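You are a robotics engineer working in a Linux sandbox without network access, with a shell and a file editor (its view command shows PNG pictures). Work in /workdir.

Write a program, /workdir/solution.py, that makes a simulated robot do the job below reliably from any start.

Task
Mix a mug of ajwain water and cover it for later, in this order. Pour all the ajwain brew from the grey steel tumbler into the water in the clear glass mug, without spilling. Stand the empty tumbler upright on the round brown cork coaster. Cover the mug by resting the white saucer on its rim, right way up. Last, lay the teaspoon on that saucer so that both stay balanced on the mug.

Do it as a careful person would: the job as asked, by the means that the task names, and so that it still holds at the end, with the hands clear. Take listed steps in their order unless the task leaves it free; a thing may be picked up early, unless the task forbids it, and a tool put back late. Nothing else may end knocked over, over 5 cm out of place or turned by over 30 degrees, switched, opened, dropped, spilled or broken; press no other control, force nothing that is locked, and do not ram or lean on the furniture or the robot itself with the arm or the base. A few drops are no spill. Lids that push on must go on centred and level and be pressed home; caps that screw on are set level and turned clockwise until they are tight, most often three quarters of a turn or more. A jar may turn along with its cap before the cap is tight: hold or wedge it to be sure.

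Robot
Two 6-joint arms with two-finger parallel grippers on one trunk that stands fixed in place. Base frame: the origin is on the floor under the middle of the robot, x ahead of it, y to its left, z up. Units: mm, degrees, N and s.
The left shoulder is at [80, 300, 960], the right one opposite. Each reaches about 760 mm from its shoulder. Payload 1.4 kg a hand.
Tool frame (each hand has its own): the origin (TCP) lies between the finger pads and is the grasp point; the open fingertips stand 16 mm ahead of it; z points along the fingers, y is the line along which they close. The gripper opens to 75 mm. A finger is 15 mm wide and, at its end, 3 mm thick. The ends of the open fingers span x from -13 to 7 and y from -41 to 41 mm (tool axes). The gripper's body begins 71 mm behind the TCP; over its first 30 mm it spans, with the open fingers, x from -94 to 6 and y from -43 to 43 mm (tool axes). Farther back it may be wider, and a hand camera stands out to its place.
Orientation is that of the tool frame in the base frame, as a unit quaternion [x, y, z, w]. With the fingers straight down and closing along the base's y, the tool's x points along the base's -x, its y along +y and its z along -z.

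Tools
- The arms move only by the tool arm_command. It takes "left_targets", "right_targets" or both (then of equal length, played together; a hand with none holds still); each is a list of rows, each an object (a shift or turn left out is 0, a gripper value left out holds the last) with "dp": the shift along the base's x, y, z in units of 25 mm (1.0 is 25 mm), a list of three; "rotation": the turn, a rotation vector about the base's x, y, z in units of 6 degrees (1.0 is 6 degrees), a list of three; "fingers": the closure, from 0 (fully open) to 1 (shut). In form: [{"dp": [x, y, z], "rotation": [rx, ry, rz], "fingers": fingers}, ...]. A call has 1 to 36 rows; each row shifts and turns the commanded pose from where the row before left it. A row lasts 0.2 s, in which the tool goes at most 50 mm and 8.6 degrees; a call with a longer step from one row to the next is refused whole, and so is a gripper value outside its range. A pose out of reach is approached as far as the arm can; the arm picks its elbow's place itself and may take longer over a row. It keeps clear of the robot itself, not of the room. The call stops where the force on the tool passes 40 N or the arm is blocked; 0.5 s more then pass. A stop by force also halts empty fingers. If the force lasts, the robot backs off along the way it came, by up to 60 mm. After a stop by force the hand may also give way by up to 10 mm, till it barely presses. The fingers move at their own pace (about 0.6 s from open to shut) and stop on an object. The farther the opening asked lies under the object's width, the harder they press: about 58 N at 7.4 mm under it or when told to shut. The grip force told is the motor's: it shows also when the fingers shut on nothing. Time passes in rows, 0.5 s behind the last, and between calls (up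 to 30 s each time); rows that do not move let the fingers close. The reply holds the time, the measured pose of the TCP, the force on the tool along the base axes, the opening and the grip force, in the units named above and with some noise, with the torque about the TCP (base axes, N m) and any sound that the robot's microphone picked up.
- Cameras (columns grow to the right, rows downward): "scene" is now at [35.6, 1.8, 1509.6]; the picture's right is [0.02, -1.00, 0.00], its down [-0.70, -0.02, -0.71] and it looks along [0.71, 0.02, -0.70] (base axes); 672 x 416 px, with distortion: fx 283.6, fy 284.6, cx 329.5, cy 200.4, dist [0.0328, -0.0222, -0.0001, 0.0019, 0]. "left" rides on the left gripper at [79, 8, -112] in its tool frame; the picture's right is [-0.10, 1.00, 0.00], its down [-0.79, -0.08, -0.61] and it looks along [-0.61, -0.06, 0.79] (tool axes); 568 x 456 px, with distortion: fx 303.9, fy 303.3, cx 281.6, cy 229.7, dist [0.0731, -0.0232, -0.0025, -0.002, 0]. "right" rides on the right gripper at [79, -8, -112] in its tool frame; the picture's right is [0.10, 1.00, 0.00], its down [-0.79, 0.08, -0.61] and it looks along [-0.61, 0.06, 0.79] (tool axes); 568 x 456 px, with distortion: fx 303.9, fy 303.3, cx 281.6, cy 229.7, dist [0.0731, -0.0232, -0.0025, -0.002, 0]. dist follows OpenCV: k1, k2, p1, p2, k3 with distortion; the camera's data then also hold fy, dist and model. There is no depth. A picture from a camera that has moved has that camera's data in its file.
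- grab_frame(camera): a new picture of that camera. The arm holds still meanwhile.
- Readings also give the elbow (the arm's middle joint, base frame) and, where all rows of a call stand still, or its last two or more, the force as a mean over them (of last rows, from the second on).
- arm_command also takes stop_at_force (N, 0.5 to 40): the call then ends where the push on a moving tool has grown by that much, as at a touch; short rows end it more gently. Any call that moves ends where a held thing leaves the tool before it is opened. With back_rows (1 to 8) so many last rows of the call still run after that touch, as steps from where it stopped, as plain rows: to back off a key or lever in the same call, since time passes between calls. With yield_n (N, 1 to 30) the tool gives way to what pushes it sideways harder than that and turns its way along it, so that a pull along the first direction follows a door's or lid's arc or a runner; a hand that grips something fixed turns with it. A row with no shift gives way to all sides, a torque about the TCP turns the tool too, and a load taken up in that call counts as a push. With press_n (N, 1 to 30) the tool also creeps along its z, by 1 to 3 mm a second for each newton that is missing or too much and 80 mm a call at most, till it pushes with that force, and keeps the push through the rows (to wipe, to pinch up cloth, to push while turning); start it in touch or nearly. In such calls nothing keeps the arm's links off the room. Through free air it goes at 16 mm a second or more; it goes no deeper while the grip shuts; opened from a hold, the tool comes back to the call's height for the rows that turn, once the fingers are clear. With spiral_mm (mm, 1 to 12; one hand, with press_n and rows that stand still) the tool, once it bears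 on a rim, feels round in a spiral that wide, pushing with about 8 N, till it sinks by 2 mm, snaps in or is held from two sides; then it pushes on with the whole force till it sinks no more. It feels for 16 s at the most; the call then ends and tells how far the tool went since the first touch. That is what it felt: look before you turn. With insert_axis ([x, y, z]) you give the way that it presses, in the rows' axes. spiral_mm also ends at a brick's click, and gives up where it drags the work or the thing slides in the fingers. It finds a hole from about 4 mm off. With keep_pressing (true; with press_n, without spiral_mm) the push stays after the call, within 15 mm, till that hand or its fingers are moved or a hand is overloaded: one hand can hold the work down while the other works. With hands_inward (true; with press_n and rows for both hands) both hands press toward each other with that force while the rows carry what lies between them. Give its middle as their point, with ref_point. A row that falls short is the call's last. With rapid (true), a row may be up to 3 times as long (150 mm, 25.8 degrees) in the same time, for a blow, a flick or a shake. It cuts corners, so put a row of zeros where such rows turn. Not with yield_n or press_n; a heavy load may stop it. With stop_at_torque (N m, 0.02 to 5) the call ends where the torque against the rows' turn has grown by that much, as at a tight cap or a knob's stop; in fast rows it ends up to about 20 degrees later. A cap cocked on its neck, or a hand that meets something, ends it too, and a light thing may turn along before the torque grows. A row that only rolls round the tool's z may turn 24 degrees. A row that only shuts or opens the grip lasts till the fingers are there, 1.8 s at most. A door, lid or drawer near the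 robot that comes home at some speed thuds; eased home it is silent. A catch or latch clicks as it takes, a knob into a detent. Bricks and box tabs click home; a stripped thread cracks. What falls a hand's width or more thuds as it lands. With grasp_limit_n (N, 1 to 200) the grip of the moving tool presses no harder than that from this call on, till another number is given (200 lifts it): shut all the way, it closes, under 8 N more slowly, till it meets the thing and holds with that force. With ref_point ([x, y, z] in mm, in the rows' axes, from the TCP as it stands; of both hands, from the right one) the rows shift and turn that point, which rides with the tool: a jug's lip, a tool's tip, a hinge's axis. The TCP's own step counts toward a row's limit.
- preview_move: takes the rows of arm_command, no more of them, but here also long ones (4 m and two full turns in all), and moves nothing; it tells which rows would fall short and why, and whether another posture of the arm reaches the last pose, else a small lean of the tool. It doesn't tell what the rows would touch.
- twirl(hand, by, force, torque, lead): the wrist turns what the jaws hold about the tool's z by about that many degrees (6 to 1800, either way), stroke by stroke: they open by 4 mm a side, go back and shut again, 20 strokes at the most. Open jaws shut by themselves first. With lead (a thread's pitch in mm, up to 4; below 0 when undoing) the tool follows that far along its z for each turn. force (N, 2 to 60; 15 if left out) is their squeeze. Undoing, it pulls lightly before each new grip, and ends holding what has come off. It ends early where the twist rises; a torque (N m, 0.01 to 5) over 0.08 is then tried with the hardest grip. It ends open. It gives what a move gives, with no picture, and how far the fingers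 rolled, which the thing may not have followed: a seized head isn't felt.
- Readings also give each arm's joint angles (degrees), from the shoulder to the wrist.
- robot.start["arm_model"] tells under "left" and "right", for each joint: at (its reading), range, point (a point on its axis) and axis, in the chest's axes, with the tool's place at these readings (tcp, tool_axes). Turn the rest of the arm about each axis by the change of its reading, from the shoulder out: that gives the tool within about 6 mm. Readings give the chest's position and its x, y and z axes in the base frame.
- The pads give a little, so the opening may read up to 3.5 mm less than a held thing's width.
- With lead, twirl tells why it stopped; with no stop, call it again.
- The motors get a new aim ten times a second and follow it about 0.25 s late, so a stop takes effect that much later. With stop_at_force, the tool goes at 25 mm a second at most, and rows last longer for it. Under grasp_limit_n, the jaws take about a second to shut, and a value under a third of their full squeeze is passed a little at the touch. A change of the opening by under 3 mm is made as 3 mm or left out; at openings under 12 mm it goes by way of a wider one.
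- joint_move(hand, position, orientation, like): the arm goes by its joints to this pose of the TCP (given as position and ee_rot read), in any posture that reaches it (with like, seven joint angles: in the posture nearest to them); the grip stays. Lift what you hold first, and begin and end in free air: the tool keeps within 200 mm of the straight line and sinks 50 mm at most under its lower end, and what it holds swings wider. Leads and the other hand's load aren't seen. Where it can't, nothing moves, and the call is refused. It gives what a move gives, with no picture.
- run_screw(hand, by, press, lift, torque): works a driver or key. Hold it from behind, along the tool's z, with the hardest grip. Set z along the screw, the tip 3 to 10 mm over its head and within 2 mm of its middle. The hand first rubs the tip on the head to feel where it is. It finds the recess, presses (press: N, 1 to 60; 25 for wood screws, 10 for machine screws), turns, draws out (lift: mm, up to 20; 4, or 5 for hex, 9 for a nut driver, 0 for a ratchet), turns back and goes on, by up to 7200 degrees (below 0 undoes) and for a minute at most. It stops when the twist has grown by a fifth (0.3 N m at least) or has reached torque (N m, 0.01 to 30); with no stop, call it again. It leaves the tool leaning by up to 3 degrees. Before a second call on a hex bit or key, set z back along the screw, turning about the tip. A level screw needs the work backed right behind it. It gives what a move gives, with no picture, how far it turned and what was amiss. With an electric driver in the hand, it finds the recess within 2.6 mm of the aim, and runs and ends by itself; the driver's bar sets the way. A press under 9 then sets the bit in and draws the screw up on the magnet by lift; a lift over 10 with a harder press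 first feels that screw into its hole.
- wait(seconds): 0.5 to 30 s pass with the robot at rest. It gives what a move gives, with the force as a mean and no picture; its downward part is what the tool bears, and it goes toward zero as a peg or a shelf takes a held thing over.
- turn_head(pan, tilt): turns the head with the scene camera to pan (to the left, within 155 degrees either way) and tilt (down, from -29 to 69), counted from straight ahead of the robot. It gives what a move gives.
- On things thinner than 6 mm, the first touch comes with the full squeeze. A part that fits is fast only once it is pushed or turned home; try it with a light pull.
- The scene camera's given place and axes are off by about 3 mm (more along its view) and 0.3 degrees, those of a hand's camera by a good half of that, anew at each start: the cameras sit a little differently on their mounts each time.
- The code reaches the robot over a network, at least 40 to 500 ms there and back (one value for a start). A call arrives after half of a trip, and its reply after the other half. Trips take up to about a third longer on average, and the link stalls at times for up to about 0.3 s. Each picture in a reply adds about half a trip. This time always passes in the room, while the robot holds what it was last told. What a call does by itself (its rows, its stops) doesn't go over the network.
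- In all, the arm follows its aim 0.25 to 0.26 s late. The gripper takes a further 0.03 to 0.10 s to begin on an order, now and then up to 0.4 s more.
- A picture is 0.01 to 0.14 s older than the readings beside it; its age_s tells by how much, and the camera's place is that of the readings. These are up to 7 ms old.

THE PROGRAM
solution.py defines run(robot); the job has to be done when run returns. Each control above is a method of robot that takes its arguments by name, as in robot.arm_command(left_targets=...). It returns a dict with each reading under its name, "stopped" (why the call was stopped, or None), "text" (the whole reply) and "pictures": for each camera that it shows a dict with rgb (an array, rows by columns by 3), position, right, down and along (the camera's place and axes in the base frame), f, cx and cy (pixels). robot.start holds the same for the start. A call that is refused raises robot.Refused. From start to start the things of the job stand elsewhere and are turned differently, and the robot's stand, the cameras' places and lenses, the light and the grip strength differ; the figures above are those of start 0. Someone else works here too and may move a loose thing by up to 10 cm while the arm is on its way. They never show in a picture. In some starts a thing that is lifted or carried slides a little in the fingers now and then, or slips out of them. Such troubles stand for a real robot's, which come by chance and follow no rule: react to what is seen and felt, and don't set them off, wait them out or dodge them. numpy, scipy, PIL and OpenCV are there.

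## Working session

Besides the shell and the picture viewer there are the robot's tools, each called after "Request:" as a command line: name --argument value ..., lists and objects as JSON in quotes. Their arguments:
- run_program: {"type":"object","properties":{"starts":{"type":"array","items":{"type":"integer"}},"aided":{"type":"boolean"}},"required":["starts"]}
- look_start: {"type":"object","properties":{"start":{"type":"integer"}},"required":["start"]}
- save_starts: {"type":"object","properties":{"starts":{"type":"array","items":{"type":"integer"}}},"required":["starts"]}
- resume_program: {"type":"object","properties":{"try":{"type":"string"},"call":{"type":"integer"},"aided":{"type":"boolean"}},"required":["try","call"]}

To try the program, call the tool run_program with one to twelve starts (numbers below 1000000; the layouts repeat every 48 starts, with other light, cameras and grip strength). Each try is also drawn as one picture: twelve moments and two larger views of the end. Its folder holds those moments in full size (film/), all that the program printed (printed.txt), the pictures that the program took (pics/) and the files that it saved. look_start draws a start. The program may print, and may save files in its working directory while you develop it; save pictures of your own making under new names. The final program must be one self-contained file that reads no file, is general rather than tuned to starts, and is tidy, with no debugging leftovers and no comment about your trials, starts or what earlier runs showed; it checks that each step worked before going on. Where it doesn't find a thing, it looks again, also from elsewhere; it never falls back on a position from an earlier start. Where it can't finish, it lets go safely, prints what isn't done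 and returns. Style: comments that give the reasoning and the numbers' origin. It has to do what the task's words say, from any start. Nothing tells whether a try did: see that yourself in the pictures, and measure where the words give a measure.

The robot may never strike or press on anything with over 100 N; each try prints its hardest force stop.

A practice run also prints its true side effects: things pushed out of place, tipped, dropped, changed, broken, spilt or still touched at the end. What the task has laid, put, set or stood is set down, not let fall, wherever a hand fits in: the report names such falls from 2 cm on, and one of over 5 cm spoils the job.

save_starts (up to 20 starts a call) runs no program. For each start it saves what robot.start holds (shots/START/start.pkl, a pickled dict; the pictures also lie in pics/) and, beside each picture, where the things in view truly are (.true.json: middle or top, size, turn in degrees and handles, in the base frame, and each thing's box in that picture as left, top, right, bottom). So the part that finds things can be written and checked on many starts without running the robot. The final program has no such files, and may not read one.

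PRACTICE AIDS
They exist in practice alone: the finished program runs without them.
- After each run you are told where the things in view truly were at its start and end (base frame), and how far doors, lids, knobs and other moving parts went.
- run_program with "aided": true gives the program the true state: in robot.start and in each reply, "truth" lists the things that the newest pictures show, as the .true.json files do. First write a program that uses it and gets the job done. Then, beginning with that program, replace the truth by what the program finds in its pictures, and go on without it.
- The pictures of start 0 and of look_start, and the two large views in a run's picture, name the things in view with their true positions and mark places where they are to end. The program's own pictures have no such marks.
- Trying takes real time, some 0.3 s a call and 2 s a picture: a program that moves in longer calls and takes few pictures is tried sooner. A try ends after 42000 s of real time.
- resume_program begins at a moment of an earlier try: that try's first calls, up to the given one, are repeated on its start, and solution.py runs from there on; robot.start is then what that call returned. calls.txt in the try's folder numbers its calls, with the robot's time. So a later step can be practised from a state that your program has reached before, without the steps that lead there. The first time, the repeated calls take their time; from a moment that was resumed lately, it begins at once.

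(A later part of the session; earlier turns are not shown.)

```bash
cd /workdir; cat src/p2.py
```

```text
# ---------------------------------------------------------------- what things look like

# Each thing's frame stands on its foot; the teaspoon's x runs from handle to bowl. For keeping clear
# and for what hides what, a thing is a few upright drums: (place along x, radius, bottom, top).
DRUMS = {
    "saucer": [(0, 75, 13, 20), (0, 50, 0, 13)],
    "coaster": [(0, 50, 0, 6)],
    "tumbler": [(0, 38, 40, 93), (0, 30, 0, 40)],
    "mug": [(0, 39, 0, 90)],
    "teaspoon": [(x, 12, 0, 14) for x in range(-66, 20, 17)] + [(42, 17, 0, 15), (58, 17, 0, 15)],
}
HEIGHT = {name: drums[0][3] for name, drums in DRUMS.items()}
DISH = [30, 75, 76], [5, 19, -50]                     # radii and heights of the saucer's upper side
SEATS = {"coaster": (45, 6), "mug": (35, 89), "saucer": (75, 10)}     # radius and level of what each can bear
GREY, WARMTH, EDGINESS = range(3)                     # the channels of a Picture


def hull(name):
    """Points that enclose a thing."""
    return np.vstack([arc(radius, z, count=16) + [x, 0, 0] for x, radius, bottom, top in DRUMS[name]
                      for z in np.linspace(bottom, top, 2 + top // 40)])


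def walls(radius, low, high, count, x=0.0):
    return np.array([[x, side * radius, z] for side in (1, -1) for z in np.linspace(low, high, count)])


def spoon_bowl(half_length, half_width):
    return arc(1, 8, count=12) * [half_length, half_width, 1] + [50, 0, 0]


def spoon_handle(beside):
    """Both edges of the handle, which narrows and arches up toward the bowl, or lines beside them."""
    x = np.linspace(-68, 18, 12)
    y, z = np.interp(x, [-68, 5], [4.4, 2]) + beside, np.interp(x, [-68, -45, 5], [3, 5, 13])
    return np.vstack([np.column_stack([x, side * y, z]) for side in (1, -1)])


# What tells each thing from the dark worktop: (weight, channel, full contrast, points, points, ...).
# The first points must outshine the others, one by one. For round things x points away from the eye.
PROBES = {
    "saucer": [(0.6, GREY, 1.0, arc(69, 18, count=20), arc(82, 19, count=20)),
               (0.4, GREY, 1.0, arc(30, 6, count=10), arc(88, 19, count=10))],
    "coaster": [(0.5, WARMTH, 0.35, arc(44, 6, count=20), arc(57, 4, count=20)),
                (0.3, GREY, 0.8, arc(44, 6, count=20), arc(57, 4, count=20)),
                (0.2, WARMTH, 0.35, arc(20, 6, count=8), arc(62, 4, count=8))],
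    # The steel wall mirrors the worktop, but the flared lip shines: broad beyond, as a thin line in front.
    "tumbler": [(0.3, GREY, 0.7, arc(35.5, 91, -90, 90, 12), arc(25, 91, -90, 90, 12)),
                (0.2, GREY, 0.5, arc(35.5, 91, -90, 90, 12), arc(46, 91, -90, 90, 12)),
                (0.5, GREY, 0.5, *[arc(radius, 93, 90, 270, 12) for radius in (36, 27, 45)])],
    # Glass and water are a shade lighter than the worktop, most of all at the thick foot.
    "mug": [(0.4, GREY, 0.5, arc(34, 4, 100, 260, 12), arc(45, 0, 100, 260, 12)),
            (0.3, GREY, 0.4, walls(35, 12, 75, 5), walls(45, 12, 75, 5)),
            (0.2, GREY, 0.4, arc(18, 25, count=10), arc(70, 25, count=10)),
            (0.1, GREY, 0.15, arc(37, 90, -80, 80, 10), arc(47, 90, -80, 80, 10))],
    # The bowl always mirrors something bright; the handle may be light or dark, but has edges.
    "teaspoon": [(0.4, GREY, 0.7, spoon_bowl(11, 7), spoon_bowl(34, 24), spoon_bowl(-34, -24)),
                 (0.15, EDGINESS, 0.08, spoon_bowl(20, 13), spoon_bowl(36, 28), spoon_bowl(-36, -28)),
                 (0.45, EDGINESS, 0.05, spoon_handle(0), spoon_handle(11), spoon_handle(11) * [1, -1, 1])],
    "handle": [(1.0, EDGINESS, 0.05, spoon_handle(0), spoon_handle(11), spoon_handle(11) * [1, -1, 1])],
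    "bright spot": [(1.0, GREY, 0.8, arc(7, 8, count=12), arc(30, 5, count=12), arc(-30, 5, count=12))],
}
# The least score of a thing in plain view. Other things in a kitchen stay below it or fail the outline.
LEAST_SCORE = {"saucer": 0.7, "coaster": 0.5, "tumbler": 0.45, "mug": 0.62, "teaspoon": 0.62}


def looks(name, eye):
    """How a thing's edges show from a place in its frame: from low down, they do not stand against the worktop."""
    low = name != "saucer" and eye[2] - HEIGHT[name] < 0.25 * length(eye[:2])
    return name + " side" * int(low)


def outline(kind, eye):
    """The edges of a round thing that show from a place in its frame: points, outward, along."""
    def ring(radius, height, start=-180, end=180, count=72):
        return (arc(radius, height, start, end, count), arc(1, 0, start, end, count),
                arc(1, 0, start + 90, end + 90, count))

    def sides(low_radius, high_radius):
        """Where the sight lines graze the wall."""
        radius = np.tile(np.linspace(low_radius, high_radius, 16), 2)
        grazed = np.arcsin(radius / max(length(eye[:2]), 45))
        points = walls(1, 6, 82, 16)
        points[:, 0], points[:, 1] = -radius * np.sin(grazed), points[:, 1] * radius * np.cos(grazed)
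        return points, walls(1, 0, 0, 16), walls(0, 1, 1, 16)

    def rim(radius, height, near):
        """The near or the far part of a ring."""
        return ring(radius, height, 100, 260, 20) if near else ring(radius, height, -80, 80, 20)

    if kind == "saucer":
        edges = [ring(74.9, 18.8)]
    elif kind == "coaster":
        edges = [ring(49.7, 5.7, -90, 90, 36), ring(49.7, 1.0, 90, 270, 36)]
    elif kind == "coaster side":
        edges = [ring(49.7, 5.7)]
    elif kind == "tumbler":
        edges = [ring(38.0, 93.0)]
    elif kind == "tumbler side":
        edges = [rim(26.5, 0.2, eye[2] > 0), rim(37.5, 93.3, eye[2] < 93), sides(28.2, 33.1)]
    else:
        edges = [ring(38.0, 1.5, 105, 255, 30), rim(38.8, 89.5, eye[2] < 90), sides(38.5, 38.5)]
    return [carry(turn("z", bearing(-eye)), np.vstack(part)) for part in zip(*edges)]


def blocks(opening, side):
    """The hand as six-sided blocks in the tool frame, each given by its corners."""
    def block(*faces):
        return [[x, y, z] for xs, ys, z in faces for x in xs for y in ys]

    parts = [block(((-94, 6), (-50, 50), -62), ((-94, 6), (-50, 50), -101)),                     # body
             block(((-80, -8), (-36, 36), -101), ((-80, -8), (-36, 36), -200)),                  # wrist
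             block(*[((0, x), (8 * side - 13, 8 * side + 13), z) for x, z in ((92, -106), (108, -134))])]   # camera
    for sign in (1, -1):                             # a finger is a wedge that flares at its root
        tip, waist, root = [((x, 7), sign * (opening / 2 + np.array([0, thick])), z)
                            for x, thick, z in ((-6, 3, 16), (-50, 19, -48), (-94, 25, -70))]
        parts += [block(tip, waist), block(waist, root)]
    return np.array(parts, float)


# ---------------------------------------------------------------- where everything is

class World:
    """One Kalman filter over all that is unknown: the errors of both arms and of the scene camera,
    and the pose of each thing. Every picture refines them together, by the outlines that it shows."""

    ARM_MEAN = [0] * 6 + [0.04, 0.15, 0.15, 0.8] + [0, 0, 0, 0, -0.5] + [0] * 6
    # Joint zeros, sag rates, mount shift and tilt (see Chain), then the hand camera's seat.
    ARM_SPREAD = [1, 1.2, 1.8, 3, 2, 3, 0.02, 0.07, 0.15, 0.25, 14, 7, 7, 0.6, 0.6] + [1.7] * 3 + [0.18] * 3
    SCENE_SPREAD = [3, 3, 5, 0.3, 0.3, 0.3]
    PLAY = [0.5] * 3 + [0.12] * 3                    # what the arm model leaves unexplained in one picture

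    def __init__(self, start):
        names = ["scene", "play", *DRUMS]
        self.slots = {"left": np.arange(21), "right": np.arange(21, 42), "blur": np.array([42])}
        self.slots.update({name: 43 + 6 * k + np.arange(6) for k, name in enumerate(names)})
        size = 43 + 6 * len(names)
        self.state, self.cov = np.zeros(size), np.zeros((size, size))
        self.reset("scene", self.SCENE_SPREAD)
        self.chain, self.posture, self.joints, self.opening, self.load, self.seat = {}, {}, {}, {}, {}, {}
        for hand in SIDES:
            self.reset(hand, self.ARM_SPREAD, self.ARM_MEAN)
            self.chain[hand] = Chain(start["arm_model"][hand], np.array(start["chest position"]))
            self.seat[hand] = inverse(read_pose(start, hand)) @ Picture(hand, start["pictures"][hand]).pose
            self.load[hand] = 0.0
        self.last_opening = OPEN                     # when a held thing was last looked at
        self.anchor, self.holder = {}, {}            # a known thing's pose, in the room or in its holder
        self.read(start)

    def read(self, reply):
        for hand in SIDES:
            if hand + "_position" in reply:
                self.posture[hand] = self.chain[hand].solve(read_pose(reply, hand))[0]
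                self.joints[hand], self.opening[hand] = reply[hand + "_joint angles"], reply[hand + "_grip_width"]

    def reset(self, key, spread, mean=0.0):
        slots = self.slots[key]
        self.state[slots] = mean
        self.cov[slots] = self.cov[:, slots] = 0
        self.cov[slots, slots] = np.square(spread)

    def put(self, name, pose, spread, holder=None):
        """Takes a thing to be at this pose in the room; from now on it rides with its holder. The
        spread is along and about the holder's axes, or else its own."""
        self.anchor[name] = inverse(self.tool(holder)) @ pose if holder else pose
        self.holder[name] = holder
        if holder:
            self.last_opening = self.opening[holder]
        self.reset(name, spread)

    def part(self, key, state=None):
        return (self.state if state is None else state)[..., self.slots[key]]

    def tool(self, hand, state=None):
        return self.chain[hand].true_pose(self.posture[hand], self.part(hand, state), self.load[hand])

    def grip(self, name, state=None):
        """A held thing's pose in the tool frame."""
        return nudge(self.part(name, state)) @ self.anchor[name]

    def pose(self, name, state=None):
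        if self.holder[name]:
            return self.tool(self.holder[name], state) @ self.grip(name, state)
        return self.anchor[name] @ nudge(self.part(name, state))

    def offset(self, name, base):
        """How far one thing stands beside another, along x and y."""
        return (place(self.pose(name)) - place(self.pose(base)))[:2]

    def release(self, name):
        """Takes a thing that has left the hand to rest on whatever is right under it."""
        pose = self.pose(name)
        levels = [place(self.pose(base))[2] + height for base, (radius, height) in SEATS.items()
                  if base != name and length(self.offset(name, base)) < radius]
        self.load[self.holder[name]] = 0.0
        self.stand(name, shift(*place(pose)[:2], max([COUNTER, *levels])) @ turn("z", bearing(pose[:3, 0])))

    def stand(self, name, pose):
        """Takes a thing to rest at about this pose. Only up on the mug can it be out of level."""
        self.put(name, pose, [5, 5, 1, 3, 3, 0] if place(pose)[2] > COUNTER + 20 else [5, 5, 0.3, 0.1, 0.1, 0])

    def eye(self, picture, state=None):
        if picture.camera == "scene":
            return picture.pose @ nudge(self.part("scene", state))
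        seat = self.seat[picture.camera] @ nudge(self.part(picture.camera, state)[..., 15:])
        return self.tool(picture.camera, state) @ seat @ nudge(self.part("play", state))

    def body(self, hand, posture, opening):
        """Corners of the blocks of a hand and its arm, for one posture or a stack of them."""
        chain, error = self.chain[hand], self.part(hand)
        frames = chain.frames(posture + chain.bend(posture, error, self.load[hand]))
        links = [[[x, y, z] for x in (0, span) for y in (-33, 33) for z in (-33, 33)] for span in chain.links[1:]]
        parts = [(frames[6], block) for block in blocks(opening, SIDES[hand])] + list(zip(frames[1:4], links))
        return np.stack([carry(chain.footing(error) @ frame, block) for frame, block in parts], -3)

    def gap(self, name, points, drums=None):
        """How far points are from a thing."""
        local = carry(inverse(self.pose(name)), points)
        gaps = []
        for x, radius, bottom, top in drums or DRUMS[name]:
            out = np.hypot(local[..., 0] - x, local[..., 1]) - radius
            up = np.maximum(local[..., 2] - top, bottom - local[..., 2])
            gaps.append(np.hypot(np.maximum(out, 0), np.maximum(up, 0)) + np.minimum(np.maximum(out, up), 0))
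        return np.min(gaps, 0)

    # ------------------------------------------------------------ pictures

    def develop(self, camera, data):
        """A picture, with the part of it marked that the arms leave free."""
        picture = Picture(camera, data)
        self.reset("play", self.PLAY)
        picture.free = np.ones(picture.rgb.shape[:2], np.uint8)
        to_camera = inverse(self.eye(picture))
        for hand in SIDES:
            for corners in carry(to_camera, self.body(hand, self.posture[hand], self.opening[hand])):
                if corners[:, 2].min() > 5:
                    cv2.fillConvexPoly(picture.free, cv2.convexHull(picture.pixels(corners).astype(np.int32)), 0)
        doubt = 13 if camera == "scene" else 3       # a hand's own fingers show just where they are expected
        picture.free = cv2.erode(picture.free, np.ones((doubt, doubt))).astype(np.float32)
        return picture

    def visible(self, picture, name, points):
        """Which points in the room show in the picture, unhidden by arms and other things."""
        eye = self.eye(picture)
        pixels = picture.pixels(carry(inverse(eye), points))
        shows = picture.inside(pixels, 6) & (sample(picture.free, pixels) > 0.5)
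        sight = place(eye) - points
        reach = np.minimum(np.arange(8, 300, 8)[:, None], length(sight)) / length(sight)
        for other in self.anchor:
            if other not in (name, "teaspoon"):      # that is too thin to hide anything
                shows &= self.gap(other, points + reach[..., None] * sight).min(0) > 0
        return shows

    def project(self, picture, name, kind, state):
        """A thing's outline in the picture: pixels, outward normals, and how the pixels move with the state."""
        states = state + 0.01 * np.vstack([np.zeros(len(state)), np.eye(len(state))])
        seen = inverse(self.eye(picture, states)) @ self.pose(name, states)
        points, outward, along = outline(kind, place(inverse(seen[0])))
        pixels = picture.pixels(carry(seen, points))
        out, tangent = (picture.pixels(carry(seen[0], points + 0.1 * way)) - pixels[0] for way in (outward, along))
        normals = tangent[:, ::-1] * [1, -1] / (length(tangent)[:, None] + 1e-9)
        normals *= np.sign((normals * out).sum(1))[:, None]
        pixels += self.part("blur", states)[..., None] * normals
        return points, pixels[0], normals, (pixels[1:] - pixels[0]) / 0.01

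    def fit(self, picture, name):
        """Fits a thing's outline to the picture, and keeps what that tells if it fits well. Gives the share
        of the outline that fits; 0 if the thing is not where it should be, None if too little of it shows."""
        least = 0.3 if self.holder[name] else 0.4
        self.reset("blur", 0.35)                     # glare widens a bright thing by a part of a pixel
        kind = looks(name, place(inverse(self.pose(name)) @ self.eye(picture)))
        points, pixels, normals, slopes = self.project(picture, name, kind, self.state)
        shows = self.visible(picture, name, carry(self.pose(name), points))
        if shows.mean() < least:
            return None

        # First the outline is tried all over the three ways in which it is most in doubt.
        rows = (slopes * normals).sum(-1).T[shows]
        variances, modes = (part[..., -3:] for part in np.linalg.eigh(rows @ self.cov @ rows.T))
        ways = (self.cov @ rows.T @ modes / np.sqrt(variances)).T
        swings = np.sqrt(2 * variances / len(rows))  # pixels that the outline moves for one spread
        width = np.clip(0.3 * length(swings), 1.5, 5)
        counts = np.minimum(np.round(4.5 * swings / width), 14)
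        trials = np.column_stack(grid(*[np.arange(-count, count + 1) * 3.5 / (count + 0.3) for count in counts]))
        spots = pixels[shows] + np.tensordot(trials @ ways, slopes[:, shows], 1)
        steps = picture.contrast(kind, spots - width * normals[shows], spots + width * normals[shows])
        state = self.state + trials[np.argmax(np.clip(steps, -0.3, 1).mean(1) - 0.004 * length(trials) ** 2)] @ ways

        # Then each point is drawn to the strongest edge across it, within a shrinking range.
        for reach in np.maximum(2.5 * width * 0.65 ** np.arange(6), 2.0):
            points, pixels, normals, slopes = self.project(picture, name, kind, state)
            shows = self.visible(picture, name, carry(self.eye(picture) @ inverse(self.eye(picture, state))
                                                      @ self.pose(name, state), points))
            offsets = np.arange(-reach, reach + 0.1, 0.25)
            spots = pixels[:, None] + normals[:, None] * offsets[:, None]
            steps = picture.contrast(kind, spots - normals[:, None], spots + normals[:, None])
            steps *= sample(picture.free, spots)     # the edge of a finger is not the thing's
            best = steps.argmax(1)
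            miss = offsets[best]
            found = shows & (steps.max(1) > 0.2) & (best > 0) & (best < len(offsets) - 1)
            weights = found / (1 + (2 * miss / reach) ** 4)
            rows = (slopes * normals).sum(-1).T
            pull = self.cov @ rows.T * weights
            damping = np.eye(len(state)) + pull @ rows
            miss_before = miss + rows @ (state - self.state)
            state = self.state + np.linalg.solve(damping, pull @ miss_before)
        if shows.mean() < least:
            return None
        moved = rows @ (state - self.state)
        surprise = (weights * moved) @ (miss_before - moved)     # the correction in spreads, squared
        share = (found & (np.abs(miss) < 1.3)).sum() / shows.sum()
        if share < 0.65 or surprise > 40:
            return 0
        self.state, self.cov = state, np.linalg.solve(damping, self.cov)
        return share

    def fit_in_hand(self, picture, name, spread):
        """Follows a held thing. If its outline fits poorly where it was, tries the ways in which it may
        have slid and swivelled between the pads."""
        hand, last, slots = self.holder[name], self.grip(name), self.slots[name]
        # The tumbler tapers, so it cannot move much while the opening stays the same.
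        steady = name == "tumbler" and abs(self.opening[hand] - self.last_opening) < 0.3
        self.last_opening = self.opening[hand]
        self.cov[slots, slots] += np.square(spread) * (0.03 if steady else 1)
        if name == "tumbler" and not steady:         # the fingers' edges squeeze its lip forward
            self.state[slots[4]] += 4
        before = copy.deepcopy(self)
        share = self.check(picture, name)
        if share is None or share > (0 if steady else 0.75):
            return
        to_beat = 0.85 if steady else share + 0.1
        x, z, swivel = grid([0, 10, -10, 20], [0, 10], [0, 12, -12, 24, 36])
        for seat in shift(x, 0, z + 12) @ turn("y", swivel) @ shift(0, 0, -12) @ last:     # about the fingertips
            trial = copy.deepcopy(before)
            trial.put(name, self.tool(hand) @ seat, spread, hand)
            share = trial.fit(picture, name) or 0
            if share > to_beat:
                self.state, self.cov, self.anchor, to_beat = trial.state, trial.cov, trial.anchor, share + 0.02

    def match(self, picture, name, poses, probes, enough=1.0):
        """How well a thing would explain the picture at each of many poses, from -1 to 1. A full score
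        needs this share of the probes to be in view."""
        seen = (inverse(self.eye(picture)) @ poses).astype(np.float32)
        usable = picture.free.copy()
        for other in set(self.anchor) - {name, "teaspoon"}:      # what shows another thing says nothing of this
            if place(self.pose(other))[2] + HEIGHT[other] > place(poses)[0, 2] + 10:   # unless this lies over it
                corners = carry(inverse(self.eye(picture)) @ self.pose(other), hull(other))
                if corners[:, 2].min() > 5:
                    cv2.fillConvexPoly(usable, cv2.convexHull(picture.pixels(corners).astype(np.int32)), 0)
        image = np.dstack([picture.channels, usable])
        score = share = 0
        for weight, channel, full, inner, *outers in probes:
            pixels = picture.pixels(np.stack([carry(seen, points) for points in (inner, *outers)]))
            values = sample(image, pixels)
            usable = (values[..., 3] * picture.inside(pixels)).min(0)
            contrast = (values[0, ..., channel] - values[1:, ..., channel]) / full
            score += weight * (np.clip(contrast.min(0), -1, 1) * usable).mean(-1)
            share += weight * usable.mean(-1)
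        return score / np.maximum(share, enough)

    def spoon_near(self, picture, pose):
        """The best pose of the teaspoon near a given one, and its score."""
        for size in (1.0, 0.3):
            x, y, yaw = grid(*[np.linspace(-10, 10, 9) * size] * 3)
            poses = pose @ shift(x, y) @ turn("z", yaw)
            scores = self.match(picture, "teaspoon", poses, PROBES["teaspoon"], enough=0.65)
            good = np.maximum(scores - scores.max() + 0.04, 0)       # the peak is flat: take its middle
            pose = pose @ shift(*np.average([x, y], 1, good)) @ turn("z", np.average(yaw, 0, good))
        return pose, scores.max()

    def check(self, picture, name):
        """Like fit, for any thing."""
        if name != "teaspoon":
            return self.fit(picture, name)
        points = carry(self.pose(name), np.vstack([spoon_handle(4), spoon_bowl(28, 20)]))
        sight = place(self.eye(picture)) - place(self.pose(name))
        if (points[:, 2].mean() > COUNTER + 20 or self.holder[name] or sight[2] < 0.42 * length(sight)
                or self.visible(picture, name, points).mean() < 0.8):
            return None                              # it only stands out on the worktop, and seen from above
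        # The bowl alone scores well, so the handle has to prove itself against every other way round it.
        x, y, yaw = grid([0, -4, 4], [0, -4, 4], np.arange(0, 360, 3))
        poses = self.spoon_near(picture, self.pose(name))[0] @ shift(50 + x, y) @ turn("z", yaw) @ shift(-50)
        handles = self.match(picture, name, poses, PROBES["handle"], enough=0.6)
        pose, score = self.spoon_near(picture, poses[handles.argmax()])
        if min(score, handles.max()) < 0.58:
            return 0
        self.stand(name, pose)
        return score

    def find(self, picture, name, anywhere=False):
        """Searches for a thing about where it last was, or on all the worktop within reach."""
        x, y = grid(np.arange(260, 900, 4), np.arange(-600, 600, 4))
        near = np.hypot(x - 60, np.abs(y) - 300) < (680 if name == "teaspoon" else 830)
        if name in self.anchor:                      # others move it by 10 cm; the teaspoon's bowl is 5 cm off
            last = place(self.pose(name))
            about = length(np.column_stack([x, y]) - last[:2]) < 170
            if (name != "teaspoon" and last[2] > COUNTER + 3
                    and self.find_among(picture, name, shift(x[about], y[about], last[2]))):
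                return True
            near = near if anywhere else about
        return self.find_among(picture, name, shift(x[near], y[near], COUNTER))

    def find_among(self, picture, name, spots):
        """Scores a thing at these places, and takes the best one at which its outline fits as well."""
        poses = spots @ turn("z", bearing(place(spots) - place(self.eye(picture))))
        if name == "teaspoon":                       # try it every way round about the likeliest bowls
            bowls = np.argsort(-self.match(picture, name, poses, PROBES["bright spot"]))[:300]
            poses = (poses[bowls, None] @ turn("z", np.arange(0.0, 360, 4)) @ shift(-50)).reshape(-1, 4, 4)
        scores = self.match(picture, name, poses, PROBES[name])
        before = copy.deepcopy((self.state, self.cov, self.anchor, self.holder))
        while scores.max() > LEAST_SCORE[name]:
            best = poses[scores.argmax()]
            self.stand(name, best)
            if self.check(picture, name):
                return True
            scores[length(place(poses) - place(best)) < 40] = 0
        self.state, self.cov, self.anchor, self.holder = before
        return False

    def colours(self, picture, name, points):
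        """The logarithms of red, green and blue at those points of a thing that are in view."""
        points = carry(self.pose(name), points)
        pixels = picture.pixels(carry(inverse(self.eye(picture)), points))
        return sample(picture.log, pixels)[self.visible(picture, name, points)]

    def water_colour(self, picture):
        """The hue of the water in the mug, as two colour differences; not numbers if it is hidden."""
        colours = self.colours(picture, "mug", np.vstack([arc(22, z, count=12) for z in (25, 35, 45)]))
        return np.median(np.diff(colours), 0) if len(colours) > 8 else np.full(2, np.nan)

    def dark_share(self, picture):
        """The share of the saucer's dish that something darker than its white covers."""
        dish = np.vstack([arc(radius, np.interp(radius, *DISH), count=2 * radius) for radius in range(3, 64, 3)])
        grey = self.colours(picture, "saucer", dish).mean(1)
        return (grey < np.median(grey) - 0.12).sum() / len(dish) if len(grey) else 0.0
```

```bash
cd /workdir; cat src/p3.py
```

```text
# ---------------------------------------------------------------- moving an arm

def mesh(*counts):
    """Weights that turn the eight corners of a block into a lattice of points through it."""
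    weights = np.ones((1, 1))
    for count in counts:
        share = np.linspace(0, 1, count)
        weights = np.kron(weights, np.column_stack([1 - share, share]))
    return weights


def between(first, last, count):
    """Poses on the straight way from one to another, turning evenly."""
    step = step_of(inverse(first) @ last)
    return first @ nudge(np.linspace(0, 1, count)[:, None] * step)


def strides(poses):
    """The length of each step of a path; a degree counts as 4 mm."""
    steps = step_of(inverse(poses[:-1]) @ poses[1:])
    return np.maximum(length(steps[:, :3]), 4 * length(steps[:, 3:]))


class Arm:
    """Moves one arm to true poses: past its joints' errors and friction, and clear of the things."""

    STICTION = np.array([0.25, 0.7, 0.75, 0.65, 0.3, 0.3])     # how far a joint's aim must lead it
    SOFTNESS = np.array([0.72, 0.72, 0.72, 5.7, 5.7, 5.7])     # degrees that a joint gives per N m
    LATTICE = mesh(4, 4, 3)

    def __init__(self, robot, world, hand):
        self.robot, self.world, self.hand = robot, world, hand
        self.chain = world.chain[hand]
        self.command = None                          # rows are steps from this pose
        self.bearing = np.zeros(6)                   # the part of its lead that holds up the load
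        self.headroom = -2.0                         # the least gap to the worktop; the hand's blocks are a little large
        self.sync()

    @property
    def posture(self):
        return self.world.posture[self.hand]

    @property
    def pose(self):
        return self.world.tool(self.hand)

    @property
    def opening(self):
        return self.world.opening[self.hand]

    @property
    def held(self):
        return next((name for name, holder in self.world.holder.items() if holder == self.hand), None)

    def heading(self, pose):
        """The direction from the shoulder to a pose."""
        return bearing(place(pose) - self.chain.base)

    def solve(self, poses):
        return self.chain.true_posture(poses, self.world.part(self.hand), self.world.load[self.hand])

    def poses(self, postures):
        return self.chain.true_pose(postures, self.world.part(self.hand), self.world.load[self.hand])

    def droop(self, posture):
        """How far the held thing's weight pulls the joints from their aim."""
        if not self.held:
            return np.zeros(6)
        frames = np.array(self.chain.frames(posture))
        middle = place(frames[6] @ self.world.grip(self.held) @ shift(0, 0, 0.4 * HEIGHT[self.held]))
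        axes = frames[range(6), :3, [2, 1, 1, 1, 2, 0]]
        torques = np.cross(middle - place(frames[:6]), [0, 0, -self.world.load[self.hand] / 1000])
        return self.SOFTNESS * (torques * axes).sum(1)

    def lead(self):
        """How far the joints' aim lies beyond them, other than for the load."""
        return self.chain.solve(self.command)[0] - self.posture - self.bearing

    def sync(self):
        """A move on the spot, which makes the robot agree on the commanded pose."""
        self.command = self.chain.frames(self.posture + self.bearing)[-1]
        with contextlib.suppress(self.robot.Refused):
            self.world.read(self.robot.joint_move(
                hand=self.hand, position=place(self.command).tolist(), like=self.world.joints[self.hand],
                orientation=Rotation.from_matrix(self.command[:3, :3]).as_quat().tolist()))

    def check_aim(self):
        """In free air, a lead beyond what friction explains means that the robot holds another aim."""
        if not self.held and np.abs(self.lead()).max() > 2.5:
            self.sync()

    def send(self, rows, **options):
        try:
            reply = self.robot.arm_command(**{self.hand + "_targets": rows}, **options)
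        except self.robot.Refused as refusal:
            self.sync()
            raise Trouble(f"the {self.hand} arm refused a move ({refusal})") from None
        self.world.read(reply)
        if reply["stopped"]:                         # the rest of the rows was not played
            self.command, self.bearing = read_pose(reply, self.hand), np.zeros(6)
        name = self.held
        if name and "left the tool" in (reply["stopped"] or "") or name == "tumbler" and self.opening < LEAST_WIDTH[name]:
            self.world.release(name)
            raise Trouble(f"the {name} slipped out of the fingers")
        if reply["stopped"]:
            raise Trouble(f"the {self.hand} arm was stopped ({reply['stopped']})")

    def fingers(self, opening, **options):
        self.send([{"fingers": 1 - opening / OPEN}] * 2, **options)

    def follow(self, path, pace):
        """Runs along postures at up to pace mm a row, easing in and out. A joint sticks until its aim
        leads it by a certain angle, so that lead is added in the direction in which it is to go."""
        path = np.vstack([self.posture, np.clip(path, self.chain.low, self.chain.high)])
        along = np.r_[0, np.cumsum(strides(self.chain.frames(path)[-1]) + 1e-6)]
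        calls = int(along[-1] / (20 * pace)) + 1
        for start, end in itertools.pairwise(np.linspace(0, along[-1], calls + 1)):
            count = int(1.6 * (end - start) / pace) + 2
            stations = start + (end - start) * (1 - np.cos(np.linspace(0, np.pi, count + 1))) / 2
            postures = np.column_stack([np.interp(stations, along, joint) for joint in path.T])
            lead = self.lead()
            low, high = np.minimum(lead, -self.STICTION), np.maximum(lead, self.STICTION)
            rows = []
            for before, posture in itertools.pairwise(postures):
                lead = np.clip(lead + 4 * self.STICTION * (posture - before), low, high)   # reversed over half a degree
                self.bearing = -self.droop(posture)
                step = step_of(inverse(self.command) @ self.chain.frames(posture + lead + self.bearing)[-1])
                step /= max(1, length(step[:3]) / 48, length(step[3:]) / 8.4)    # a row's limits; the next catches up
                dp, rotation = step.reshape(2, 3) @ self.command[:3, :3].T
                rows.append({"dp": (dp / 25).tolist(), "rotation": (rotation / 6).tolist()})
                self.command = self.command @ nudge(step)
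            self.send(rows + [{"dp": [0, 0, 0]}])

    def line(self, pose, pace=8):
        self.follow(self.solve(between(self.pose, pose, 12))[0][1:], pace)

    def settle(self, pose, within):
        """Works off what friction has left of the way to a pose, as far as the joints' limits allow."""
        goal = np.clip(self.solve(pose)[0], self.chain.low, self.chain.high)
        for _ in range(5):
            if strides(self.poses(np.stack([self.posture, goal])))[0] < within:
                break
            self.follow(goal, 8)

    # ------------------------------------------------------------ keeping clear

    def other_arm(self):
        """Points that fill the other arm and what it holds, ready for asking distances."""
        world, hand = self.world, "right" if self.hand == "left" else "left"
        points = [(mesh(6, 4, 4) @ world.body(hand, world.posture[hand], world.opening[hand])).reshape(-1, 3)]
        points += [carry(world.pose(name), hull(name)) for name in world.anchor if world.holder[name] == hand]
        return KDTree(np.vstack(points))

    def gaps(self, postures, other_arm=None, opening=None, grip=None, skip=()):
        """For each posture, how far the arm with what it holds is from the worktop (first), from where
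        the mug's handle may be (second), and from each thing and the other arm."""
        world = self.world
        corners = world.body(self.hand, postures, self.opening if opening is None else opening)
        points = (self.LATTICE @ corners).reshape(len(postures), -1, 3)
        name, in_hand = grip or (self.held, self.held and world.grip(self.held))
        if name:
            points = np.concatenate([points, carry(self.poses(postures) @ in_hand, hull(name))], 1)
        far = np.full(points.shape[:2], 100.0)
        gaps = [np.where(points[..., 0] > 280, points[..., 2] - COUNTER, far),     # the worktop begins farther out
                world.gap("mug", points, [(0, 70, 0, 78)]) if "mug" in world.anchor else far,
                other_arm.query(points[:, ::5], distance_upper_bound=150)[0] - 50 if other_arm else far]
        gaps += [world.gap(other, points) for other in world.anchor if other not in (name, *skip)]
        return np.stack([gap.min(1) for gap in gaps], 1)

    def travel(self, pose, pace=30):
        """Goes to a pose, if need be by way of points above and behind both ends."""
        ends = np.stack([self.pose, pose])
        goal, slack = self.solve(pose)
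        if slack < -3:
            raise Trouble(f"the {self.hand} arm does not reach that far")
        other_arm = self.other_arm()
        end_gaps = self.gaps(np.stack([self.posture, goal]), other_arm)

        def leg(first, last, margin):
            """The postures between two poses, or None if the way is not clear."""
            count = int(strides(np.stack([first, last]))[0] / 15) + 2
            postures, slack = self.solve(between(first, last, count))
            if not self.held:                        # only what is held must stay level
                postures, slack = np.linspace(postures[0], postures[-1], count), slack[[0, -1]]
            # Close to its ends a way may be as tight as they are.
            away = length(place(self.poses(postures))[:, None] - place(ends))
            need = np.minimum(margin, (end_gaps + 0.01 * margin * away[..., None] - 2).min(1))
            return postures if slack.min() > -4 and (self.gaps(postures, other_arm) > need).all() else None

        def detour(pair):
            return strides(np.stack([ends[0], pair[0][0], pair[1][0], ends[1]])).sum()

        back, up = grid([0, 50, 110, 200], [0, 40, 90, 140, 190])
        for margin in (25, 12, 3):
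            ways = []
            for end in ends:
                heading = np.radians(self.heading(end))
                vias = shift(-back * np.cos(heading), -back * np.sin(heading), up) @ end
                ways.append([(via, postures) for via in vias if (postures := leg(end, via, margin)) is not None])
            for (first, out), (last, back_in) in sorted(itertools.product(*ways), key=detour):
                across = leg(first, last, margin)
                if across is not None:
                    self.check_aim()
                    self.follow(np.vstack([out, across, back_in[::-1]]), pace)
                    return self.check_aim()
        raise Trouble(f"no free way for the {self.hand} arm")

    def best(self, poses, cost, room=30, extra=None, **how):
        """The cheapest of many sequences of poses that the arm can follow clear of the things: its cost
        (infinite if there is none) and index. Too little room, or a joint near its limit, adds to the cost."""
        postures, slack = self.solve(poses)
        slack = slack.min(1)
        cost = np.where(slack > 0.3, cost + 2 * np.maximum(10 - slack, 0) + 0.1 * np.maximum(40 - slack, 0), np.inf)
        winner, lowest = None, np.inf
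        for index in np.argsort(cost):
            if cost[index] >= lowest:
                break
            gaps = self.gaps(postures[index], **how)
            total = cost[index] + 3 * max(room - gaps[:, 1:].min(), 0) + 15 * max(3 - gaps[:, 1].min(), 0)
            total += extra(poses[index]) if extra else 0
            if gaps[:, 0].min() > self.headroom and gaps[:, 2:].min() > 0.15 * room and total < lowest:
                winner, lowest = index, total
        return lowest, winner
```

```bash
cd /workdir; sed -n 1,330p src/p4.py
```

```text
# ---------------------------------------------------------------- how things are held and moved

WEIGHT = {"tumbler": 1.4, "saucer": 1.7, "teaspoon": 0.2}
EMPTY_TUMBLER = 0.8
SQUEEZE = {"tumbler": 40, "saucer": 50, "teaspoon": 40}
JAWS = {"tumbler": OPEN, "saucer": 22, "teaspoon": 30}       # opening on the way in and out
LEAST_WIDTH = {"tumbler": 50, "saucer": 0.15, "teaspoon": 0.15}     # the pads give, so thin things read thinner
LIP_WIDTH = 63.5                                             # from here on the fingers also bear on the tumbler's lip
MOST_WIDTH = {"tumbler": 73.5, "saucer": 10, "teaspoon": 14}
# To where the fingers withdraw, and from where they come in, in the tool frame. As far as the arm's reach
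# allows, the hand comes to the teaspoon steeper than it grips, so that its camera looks down on it.
WITHDRAW = {"tumbler": shift(-18, 0, -60), "saucer": shift(0, 0, -45), "teaspoon": shift(-25, 0, -40)}
APPROACHES = {name: pose[None] for name, pose in WITHDRAW.items()}
APPROACHES["teaspoon"] = shift([-30, -20, -5], 0, [-35, -55, -65]) @ turn("y", np.array([22.0, 12, 0]))
# How far a thing may shift and swivel in the fingers, along and about the tool's axes.
IN_HAND = {"tumbler": [3, 1, 3, 1.5, 4, 1.5], "saucer": [3, 1.5, 3, 5, 3, 2], "teaspoon": [0] * 6}
RELAY = 50                                                   # the cost of setting a thing down for a new grip
CENTRED = {"tumbler": 44, "saucer": 8, "teaspoon": 110}     # how far each may sit from its base's middle
TRIES, ATTEMPTS = 8, 7


def grips(name):
    """Ways to hold a thing: the tool's poses in the thing's frame, each with how poor it is."""
    if name == "tumbler":
        # From the side, the fingertips past its axis and the fingers' upper edges under its lip. A flatter hand
        # reaches farther, but must grip higher to keep its camera off the worktop, and the lip then keeps it
        # from going in as deep. The last grip holds by the lip alone, and is only for when nothing else reaches.
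        beyond, height, pitch = np.array([[7.0, 8, 10, 12], [40, 49, 58, 72], [28, 25, 22, 24]])
        return zip(shift(-beyond, 0, height) @ aim(0, pitch), [0, 30, 90, 280])
    if name == "saucer":
        # By the rim, along its slope, the lower fingertip just over the worktop.
        return zip(shift(-73, 0, 20) @ aim(0, 28, np.array([90.0, -90])), [0, 0])
    # By the edges of the handle, from behind or from over the bowl, the fingertips on the worktop. Toward
    # the bowl the handle stands higher, and so lies deeper between the pads.
    x, heading, pitch = grid([-45, -25, -5, 10], [0, 180], [39, 50, 70])
    tips = 16 * np.sin(np.radians(pitch)) + 7 * np.cos(np.radians(pitch))
    return zip(shift(x, 0, tips) @ turn("z", heading) @ shift(-6) @ aim(0, pitch),
               np.interp(x, [-45, -25, -5, 10], [35, 10, 0, 5]) + np.abs(pitch - 50) / 5)


def at(pose):
    """The upright pose at the same place."""
    return shift(*place(pose))


def leaning(name, poses, degrees):
    """Poses in which a thing stands on the edge of its foot, tipped toward its x or back."""
    foot = {"tumbler": 26, "saucer": 40, "teaspoon": 60}[name]
    return shift(0, 0, foot * np.abs(np.sin(np.radians(degrees)))) @ poses @ turn("y", degrees)


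TILTS = np.array([0.0, 13, 25, 35, 45, 53, 60, 68, 75, 83, 90, 98, 106])


def pouring(height):
    """The tumbler's poses over the mug, as it tips toward x about its lip. The lip sinks and comes in
    as the wall below it swings clear; it stays short of the middle, as the stream runs forward."""
    inward = np.interp(TILTS, [0, 25, 45, 53, 75], [-85, -58, -28, -19, -12])
    over = np.interp(TILTS, [45, 60, 75], [20, 8, 0])
    return shift(inward, 0, 90 + height + over) @ turn("y", TILTS) @ shift(-37, 0, -93)


class Job:
    def __init__(self, robot):
        self.robot, self.world = robot, World(robot.start)
        self.arms = {hand: Arm(robot, self.world, hand) for hand in SIDES}
        self.weight, self.hidden, self.plain_water, self.pours = dict(WEIGHT), set(), {}, 0

    # ------------------------------------------------------------ looking

    def picture(self, camera):
        return self.world.develop(camera, self.robot.grab_frame(camera=camera)["pictures"][camera])

    def look(self, camera, sought=(), anywhere=False):
        """Takes a picture and follows every known thing in it; tells which were seen. It searches for the
        sought things, and in the wide view of the head for all that are not where they were."""
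        world, picture = self.world, self.picture(camera)
        seen = {name: world.check(picture, name) for name in DRUMS if name in world.anchor}
        for name in DRUMS:
            least = 0.8 if anywhere else 0           # once a thing has been missed, a poor fit proves nothing
            missed = name in sought and (seen.get(name) or 0) <= least or camera == "scene" and seen.get(name) == 0
            if missed and not world.holder.get(name):
                seen[name] = world.find(picture, name, anywhere)
        return seen

    def park(self, *arms):
        """Takes empty hands out of the way and out of the head's view."""
        for arm in arms or self.arms.values():
            home = shift(220, 480 * SIDES[arm.hand], 1050) @ aim(48 * SIDES[arm.hand], 75)
            if not arm.held and length(place(arm.pose) - place(home)) > 40:
                arm.travel(home)

    def other(self, arm):
        return next(other for other in self.arms.values() if other is not arm)

    def search(self, *names):
        """Finds things anywhere: with the head, turned several ways, and then with the hand cameras."""
        missing = list(names)

        def done(camera, anywhere=True):
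            seen = self.look(camera, missing, anywhere)
            missing[:] = [name for name in missing if not seen[name]]
            return not missing

        self.park()
        if done("scene", anywhere=False):
            return
        for pan, tilt in ((0, 48), (22, 44), (-22, 44), (0, 62)):
            self.robot.turn_head(pan=pan, tilt=tilt)
            if done("scene"):
                break
        self.robot.turn_head(pan=0, tilt=48)
        for arm in self.arms.values():
            for (out, pitch), heading in itertools.product(((300, 75), (420, 65)), (-10, -45, 15)):
                if missing and not arm.held:         # from high enough to pass over whatever is not yet found
                    arm.travel(shift(*arm.chain.base) @ turn("z", heading * SIDES[arm.hand])
                               @ shift(out, 0, 110) @ aim(0, pitch))
                    done(arm.hand)
            self.park(arm)
        if missing:
            raise Trouble("cannot find the " + " and the ".join(missing))

    def in_place(self, name, arm):
        """Looks for a thing that the arm is about to work on. Tells whether it still is where it was."""
        before = place(self.world.pose(name))
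        seen = [self.look(camera, [name])[name] for camera in ("scene", arm.hand)]
        if not any(seen):                            # the arm is in the way: the other hand takes a look
            helper = self.other(arm)
            for pitch in (40, 65):
                if not any(seen) and self.view(helper, name, pitch, distance=220):
                    seen.append(self.look(helper.hand, [name])[name])
            self.park(helper)
        if not any(seen) and name in self.hidden:    # it was there all the same when last hidden like this
            self.hidden.remove(name)
            return True
        if not any(seen):
            arm.travel(shift(*arm.chain.base) @ turn("z", 25 * SIDES[arm.hand]) @ shift(330, 0, 130)
                       @ turn("z", -arm.heading(arm.pose)) @ inverse(at(arm.pose)) @ arm.pose, 20)
            self.search(name)
        still = length(place(self.world.pose(name)) - before) < (18 if name == "teaspoon" else 8)
        if still and not any(seen):
            self.hidden.add(name)
        return still and any(seen)

    def view(self, arm, name, pitch, roll=0, distance=130):
        """Points the fingers, and so the hand camera, at a thing from some way off, if there is room."""
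        world = self.world
        target = at(world.pose(name)) @ shift(0, 0, HEIGHT[name])
        swing, steeper, less, farther = grid([-45, -30, -15, 0, 15, 30, 45], [-25, -15, -8, 0, 10, 20],
                                             [0, 0.5] if roll else [0], [0, 40, 80, 130, 200, 280])
        poses = target @ aim(arm.heading(target) + swing, pitch + steeper, roll * (1 - less))
        poses = poses @ shift(0, 0, -distance - farther)
        cost = np.abs(swing) / 2 + np.abs(steeper) + 60 * less + farther / 5
        cost[place(poses)[:, 2] < COUNTER + 70] = np.inf
        points, other_arm = carry(world.pose(name), hull(name)[::3]), arm.other_arm()

        def hidden(pose):
            sight = np.linspace(points, place(pose[0] @ world.seat[arm.hand]), 20)[1:]
            blocked = other_arm.query(sight, distance_upper_bound=30)[0] < 20
            for other in set(world.anchor) - {name}:
                blocked |= world.gap(other, sight) < -2
            return 200 * blocked.any(0).mean()

        index = arm.best(poses[:, None], cost, room=60, extra=hidden, other_arm=other_arm)[1]
        if index is not None:
            arm.travel(poses[index])
        return index is not None

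    def survey(self):
        """Finds the things; some views of them in different postures then tell each arm's errors."""
        for arm in self.arms.values():               # a hand may begin below the worktop's edge
            if place(arm.pose)[2] < 1000:
                arm.line(shift(0, 0, 1030 - place(arm.pose)[2]) @ arm.pose, 25)
        self.robot.turn_head(pan=0, tilt=48)
        self.search(*DRUMS)
        for arm in self.arms.values():
            far_first = sorted(("saucer", "coaster", "tumbler", "mug"),
                               key=lambda name: -length(place(self.world.pose(name)) - arm.chain.base))
            for name, pitch, roll in zip(far_first, (35, 45, 45, 60), (0, 70, -70, 0)):
                if self.view(arm, name, pitch, roll) and not self.look(arm.hand)[name]:
                    self.look("scene")
            self.park(arm)
            self.look("scene")

    # ------------------------------------------------------------ goals
    # A set of goals is a function of the arm. It gives many sequences of the thing's poses, the cost of
    # each, and how they are to be tested for room.

    def over_mug(self, arm):
        mug = at(self.world.pose("mug"))
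        swing, spin, sense, height, short, veer = grid(np.arange(-60, 61, 10), [50, 65, 78, 88], [1, -1],
                                                       [16, 26, 40], [0, 4, 8, 12], [0, 25])
        toward = swing - sense * spin
        # Tipping turns a pitched hand's heading; veering against that keeps it pointing away from the shoulder.
        headings = toward[:, None] - (sense * veer)[:, None] * np.sin(np.radians(TILTS))
        # Until the brew nears the lip, the tumbler may stay farther short of the mug.
        shorts = short[:, None] * np.interp(TILTS, [25, 53], [3.5, 1])
        poses = mug @ turn("z", arm.heading(mug)) @ shift(-shorts) @ turn("z", headings)
        poses = poses @ pouring(height[:, None]) @ turn("z", sense * spin)[:, None]
        poses = np.concatenate([poses[:, :1] @ shift(-80), poses], 1)      # from here its camera sees the mug
        cost = height - 16 + np.abs(swing) / 6 + short ** 2 / 4 + veer / 10
        cost += np.interp(spin, [50, 65, 78, 88], [8, 2, 0, 20])    # at 90 the stream nears the lower finger
        cost += 25 * np.maximum(-np.cos(np.radians(toward + arm.heading(mug))), 0)     # tipping toward the robot
        cost += 12 * (sense == SIDES[arm.hand])      # from its own side the arm hides less
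        return poses, cost, dict(room=12, opening=66)

    def on_coaster(self, arm):
        coaster = at(self.world.pose("coaster"))
        # At the very end of the arm's reach, the tumbler is put on the near side of the coaster, or slides
        # down the last bit between the opening fingers: that lets the hand lie flatter.
        swing, short, tip, slide = grid(np.arange(-60, 61, 4), np.arange(0, 37, 4), np.arange(-12, 13, 2), [0, 6, 12])
        down = coaster @ turn("z", arm.heading(coaster)) @ shift(-short, 0, 6 + slide) @ turn("z", swing)
        down = leaning("tumbler", down, tip)
        cost = np.abs(swing) / 6 + short * (1 + short / 10) + np.abs(tip) + tip ** 2 / 10 + 3 * slide
        cost += 20 * np.maximum(short - 42 * np.sin(np.radians(tip)) - 36, 0)      # its weight nears the edge
        way = [shift(0, 0, 28 * share) @ down @ shift(-54 * share) for share in (1, 0.5, 0)]   # also the hand's way out
        return np.stack(way, 1), cost, dict(room=20, opening=OPEN, skip=["coaster"])

    def on_mug(self, arm):
        mug = at(self.world.pose("mug"))
        swing = np.arange(-90.0, 91, 5)
        down = mug @ turn("z", arm.heading(mug) + swing) @ shift(0, 0, 89)
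        return np.stack([down @ shift(-10, 0, 25), down], 1), np.abs(swing) / 6, dict(room=6, opening=10, skip=["mug", "teaspoon"])

    def on_saucer(self, arm):
        saucer = at(self.world.pose("saucer"))
        yaw, short, along, tip = grid(np.arange(0, 360, 10), [0, 8, 16], [0, -10, -20, -32, -44],
                                      [-12, -8, -4, 0, 4, 8, 14])
        heading = turn("z", arm.heading(saucer))
        down = heading @ shift(-short) @ turn("z", yaw) @ shift(along) @ turn("y", tip)
        # Down until handle or bowl meets the dish. The other end then has a little way to fall.
        x = np.arange(-72, 70, 4)
        underside = carry(down, place(shift(x, 0, np.interp(x, [-72, -45, 5, 48, 70], [1, 3, 11, 0, 6]))))
        over = underside[..., 2] - np.interp(length(underside[..., :2]), *DISH)
        fall = over[:, x > 25].min(1) - over.min(1) + (over[:, x < 0].min(1) - over.min(1)) / 2
        cost = short / 2 + np.abs(along + 10) / 3 + (length(place(down)) / 4) ** 2 + 1.5 * fall
        down = saucer @ shift(0, 0, 4.5 - over.min(1)) @ down       # just short of it: a push would tip the saucer
        start = saucer @ heading @ shift(-15, 0, 22) @ inverse(saucer @ heading) @ down
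        return np.stack([start, down], 1), cost, dict(room=10, opening=20, skip=["saucer", "mug"])

    def aside(self, name, taker=None, grip=None):
        """Goals on the worktop between the arms, from where the taker can pick the thing with that grip."""
        x, y, yaw, tip = grid([500, 530, 560], np.arange(-210, 211, 30), np.arange(0, 360, 15), [0, 6, 12, 18, 23])
        down = shift(x, y, COUNTER) @ turn("z", yaw)
        cost = (x - 500) / 10 + np.abs(y) / 15 + 4 * tip
        if taker:
            alike = 5 if name == "teaspoon" else 120 # a round thing is the same whichever way it is turned
            cost += np.repeat([self.plan_pick(taker, name, grip, pose)[0] for pose in down[::alike]], alike)
        down = leaning(name, down, tip)
        return lambda arm: (np.stack([shift(0, 0, 25) @ down, down], 1), cost, dict(room=40, opening=JAWS[name]))

    # ------------------------------------------------------------ planning

    def plan_pick(self, arm, name, grip, pose):
        """The cost of taking a thing from a pose with this grip, and the tool's best way in."""
        if name == "teaspoon":                       # the closing fingers turn it their way
            swing = np.arange(-30.0, 31, 10)
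            tools = at(pose) @ turn("z", bearing(pose[:3, 0])) @ at(grip) @ turn("z", swing) @ inverse(at(grip)) @ grip
            cost = np.abs(swing) * 1.5
        else:
            swing = np.arange(-90.0, 91, 5)
            tools, cost = pose @ turn("z", arm.heading(pose) - bearing(pose[:3, 0]) + swing) @ grip, np.abs(swing) / 6
        ways = np.vstack([np.stack([tools @ approach, tools], 1) for approach in APPROACHES[name]])
        cost = np.concatenate([cost + 12 * rank for rank in range(len(APPROACHES[name]))])
        cost, index = arm.best(ways, cost, opening=JAWS[name], skip=[name])
        return cost, None if index is None else ways[index]

    def plan_goal(self, arm, name, grip, goals):
        """The cost of the best of the goals with this grip, and that goal."""
        poses, costs, how = goals(arm)
        if arm.held == name:                         # of goals that are alike, it keeps to the one at hand
            away = step_of(inverse(arm.pose) @ poses[:, 0] @ grip)
            costs = costs - np.maximum(60 - length(away[:, :3]) - 4 * length(away[:, 3:]), 0) / 4
        cost, index = arm.best(poses @ grip, costs, grip=(name, inverse(grip)), **how)
        return cost, None if index is None else poses[index]

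    def plan_held(self, arm, goals):
        cost, goal = self.plan_goal(arm, arm.held, inverse(self.world.grip(arm.held)), goals)
        return cost, arm, goal

    def holds(self, name, goals):
        """Each arm and grip with the cost of taking the thing to the goals with it, the best first."""
        options = [(poor + self.plan_goal(arm, name, grip, goals)[0], arm, grip)
                   for arm in self.arms.values() for grip, poor in grips(name)]
        return sorted(options, key=lambda option: option[0])

    def choose(self, name, holds, later=None):
        """The best of these holds when the cost of getting it, and of a later goal, is counted in."""
        best = np.inf, None, None
        for cost, arm, grip in holds:
            if cost < best[0]:
                cost += self.plan_pick(arm, name, grip, self.world.pose(name))[0]
                if later:
                    cost += min(self.plan_goal(arm, name, grip, later)[0], RELAY)
                if cost < best[0]:
                    best = cost, arm, grip
        return best

    def fetch(self, name, goals, later=None):
        """Gets a thing into a hand that can take it to the goals, if need be by setting it down for a
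        new grip. Gives that arm and the best goal."""
        for _ in range(TRIES):
            holder = self.arms.get(self.world.holder[name])
            if holder:
                cost, arm, way = self.plan_held(holder, goals)
                print("fetch", name, cost, 0, False)
                if cost < RELAY:
                    return arm, way
            holds = self.holds(name, goals)
            ideal = holds[0][0]
            if not holder:
                cost, arm, way = self.choose(name, holds, later)
            relayed = False
            if ideal + RELAY * (2 if later and not holder else 1) < cost:
                aside = self.aside(name, *holds[0][1:])
                relay = self.plan_held(holder, aside) if holder else self.choose(name, self.holds(name, aside))
                relayed = relay[0] + ideal + RELAY < cost
                if relayed:
                    cost, arm, way = relay
            print("fetch", name, cost, ideal, relayed)
            if not np.isfinite(cost):
                raise Trouble(f"neither arm can take the {name} to its place")
            if not holder:
                self.pick(arm, name, way)
            elif not relayed:
                return arm, way
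            else:
                self.hover(arm, way)
```

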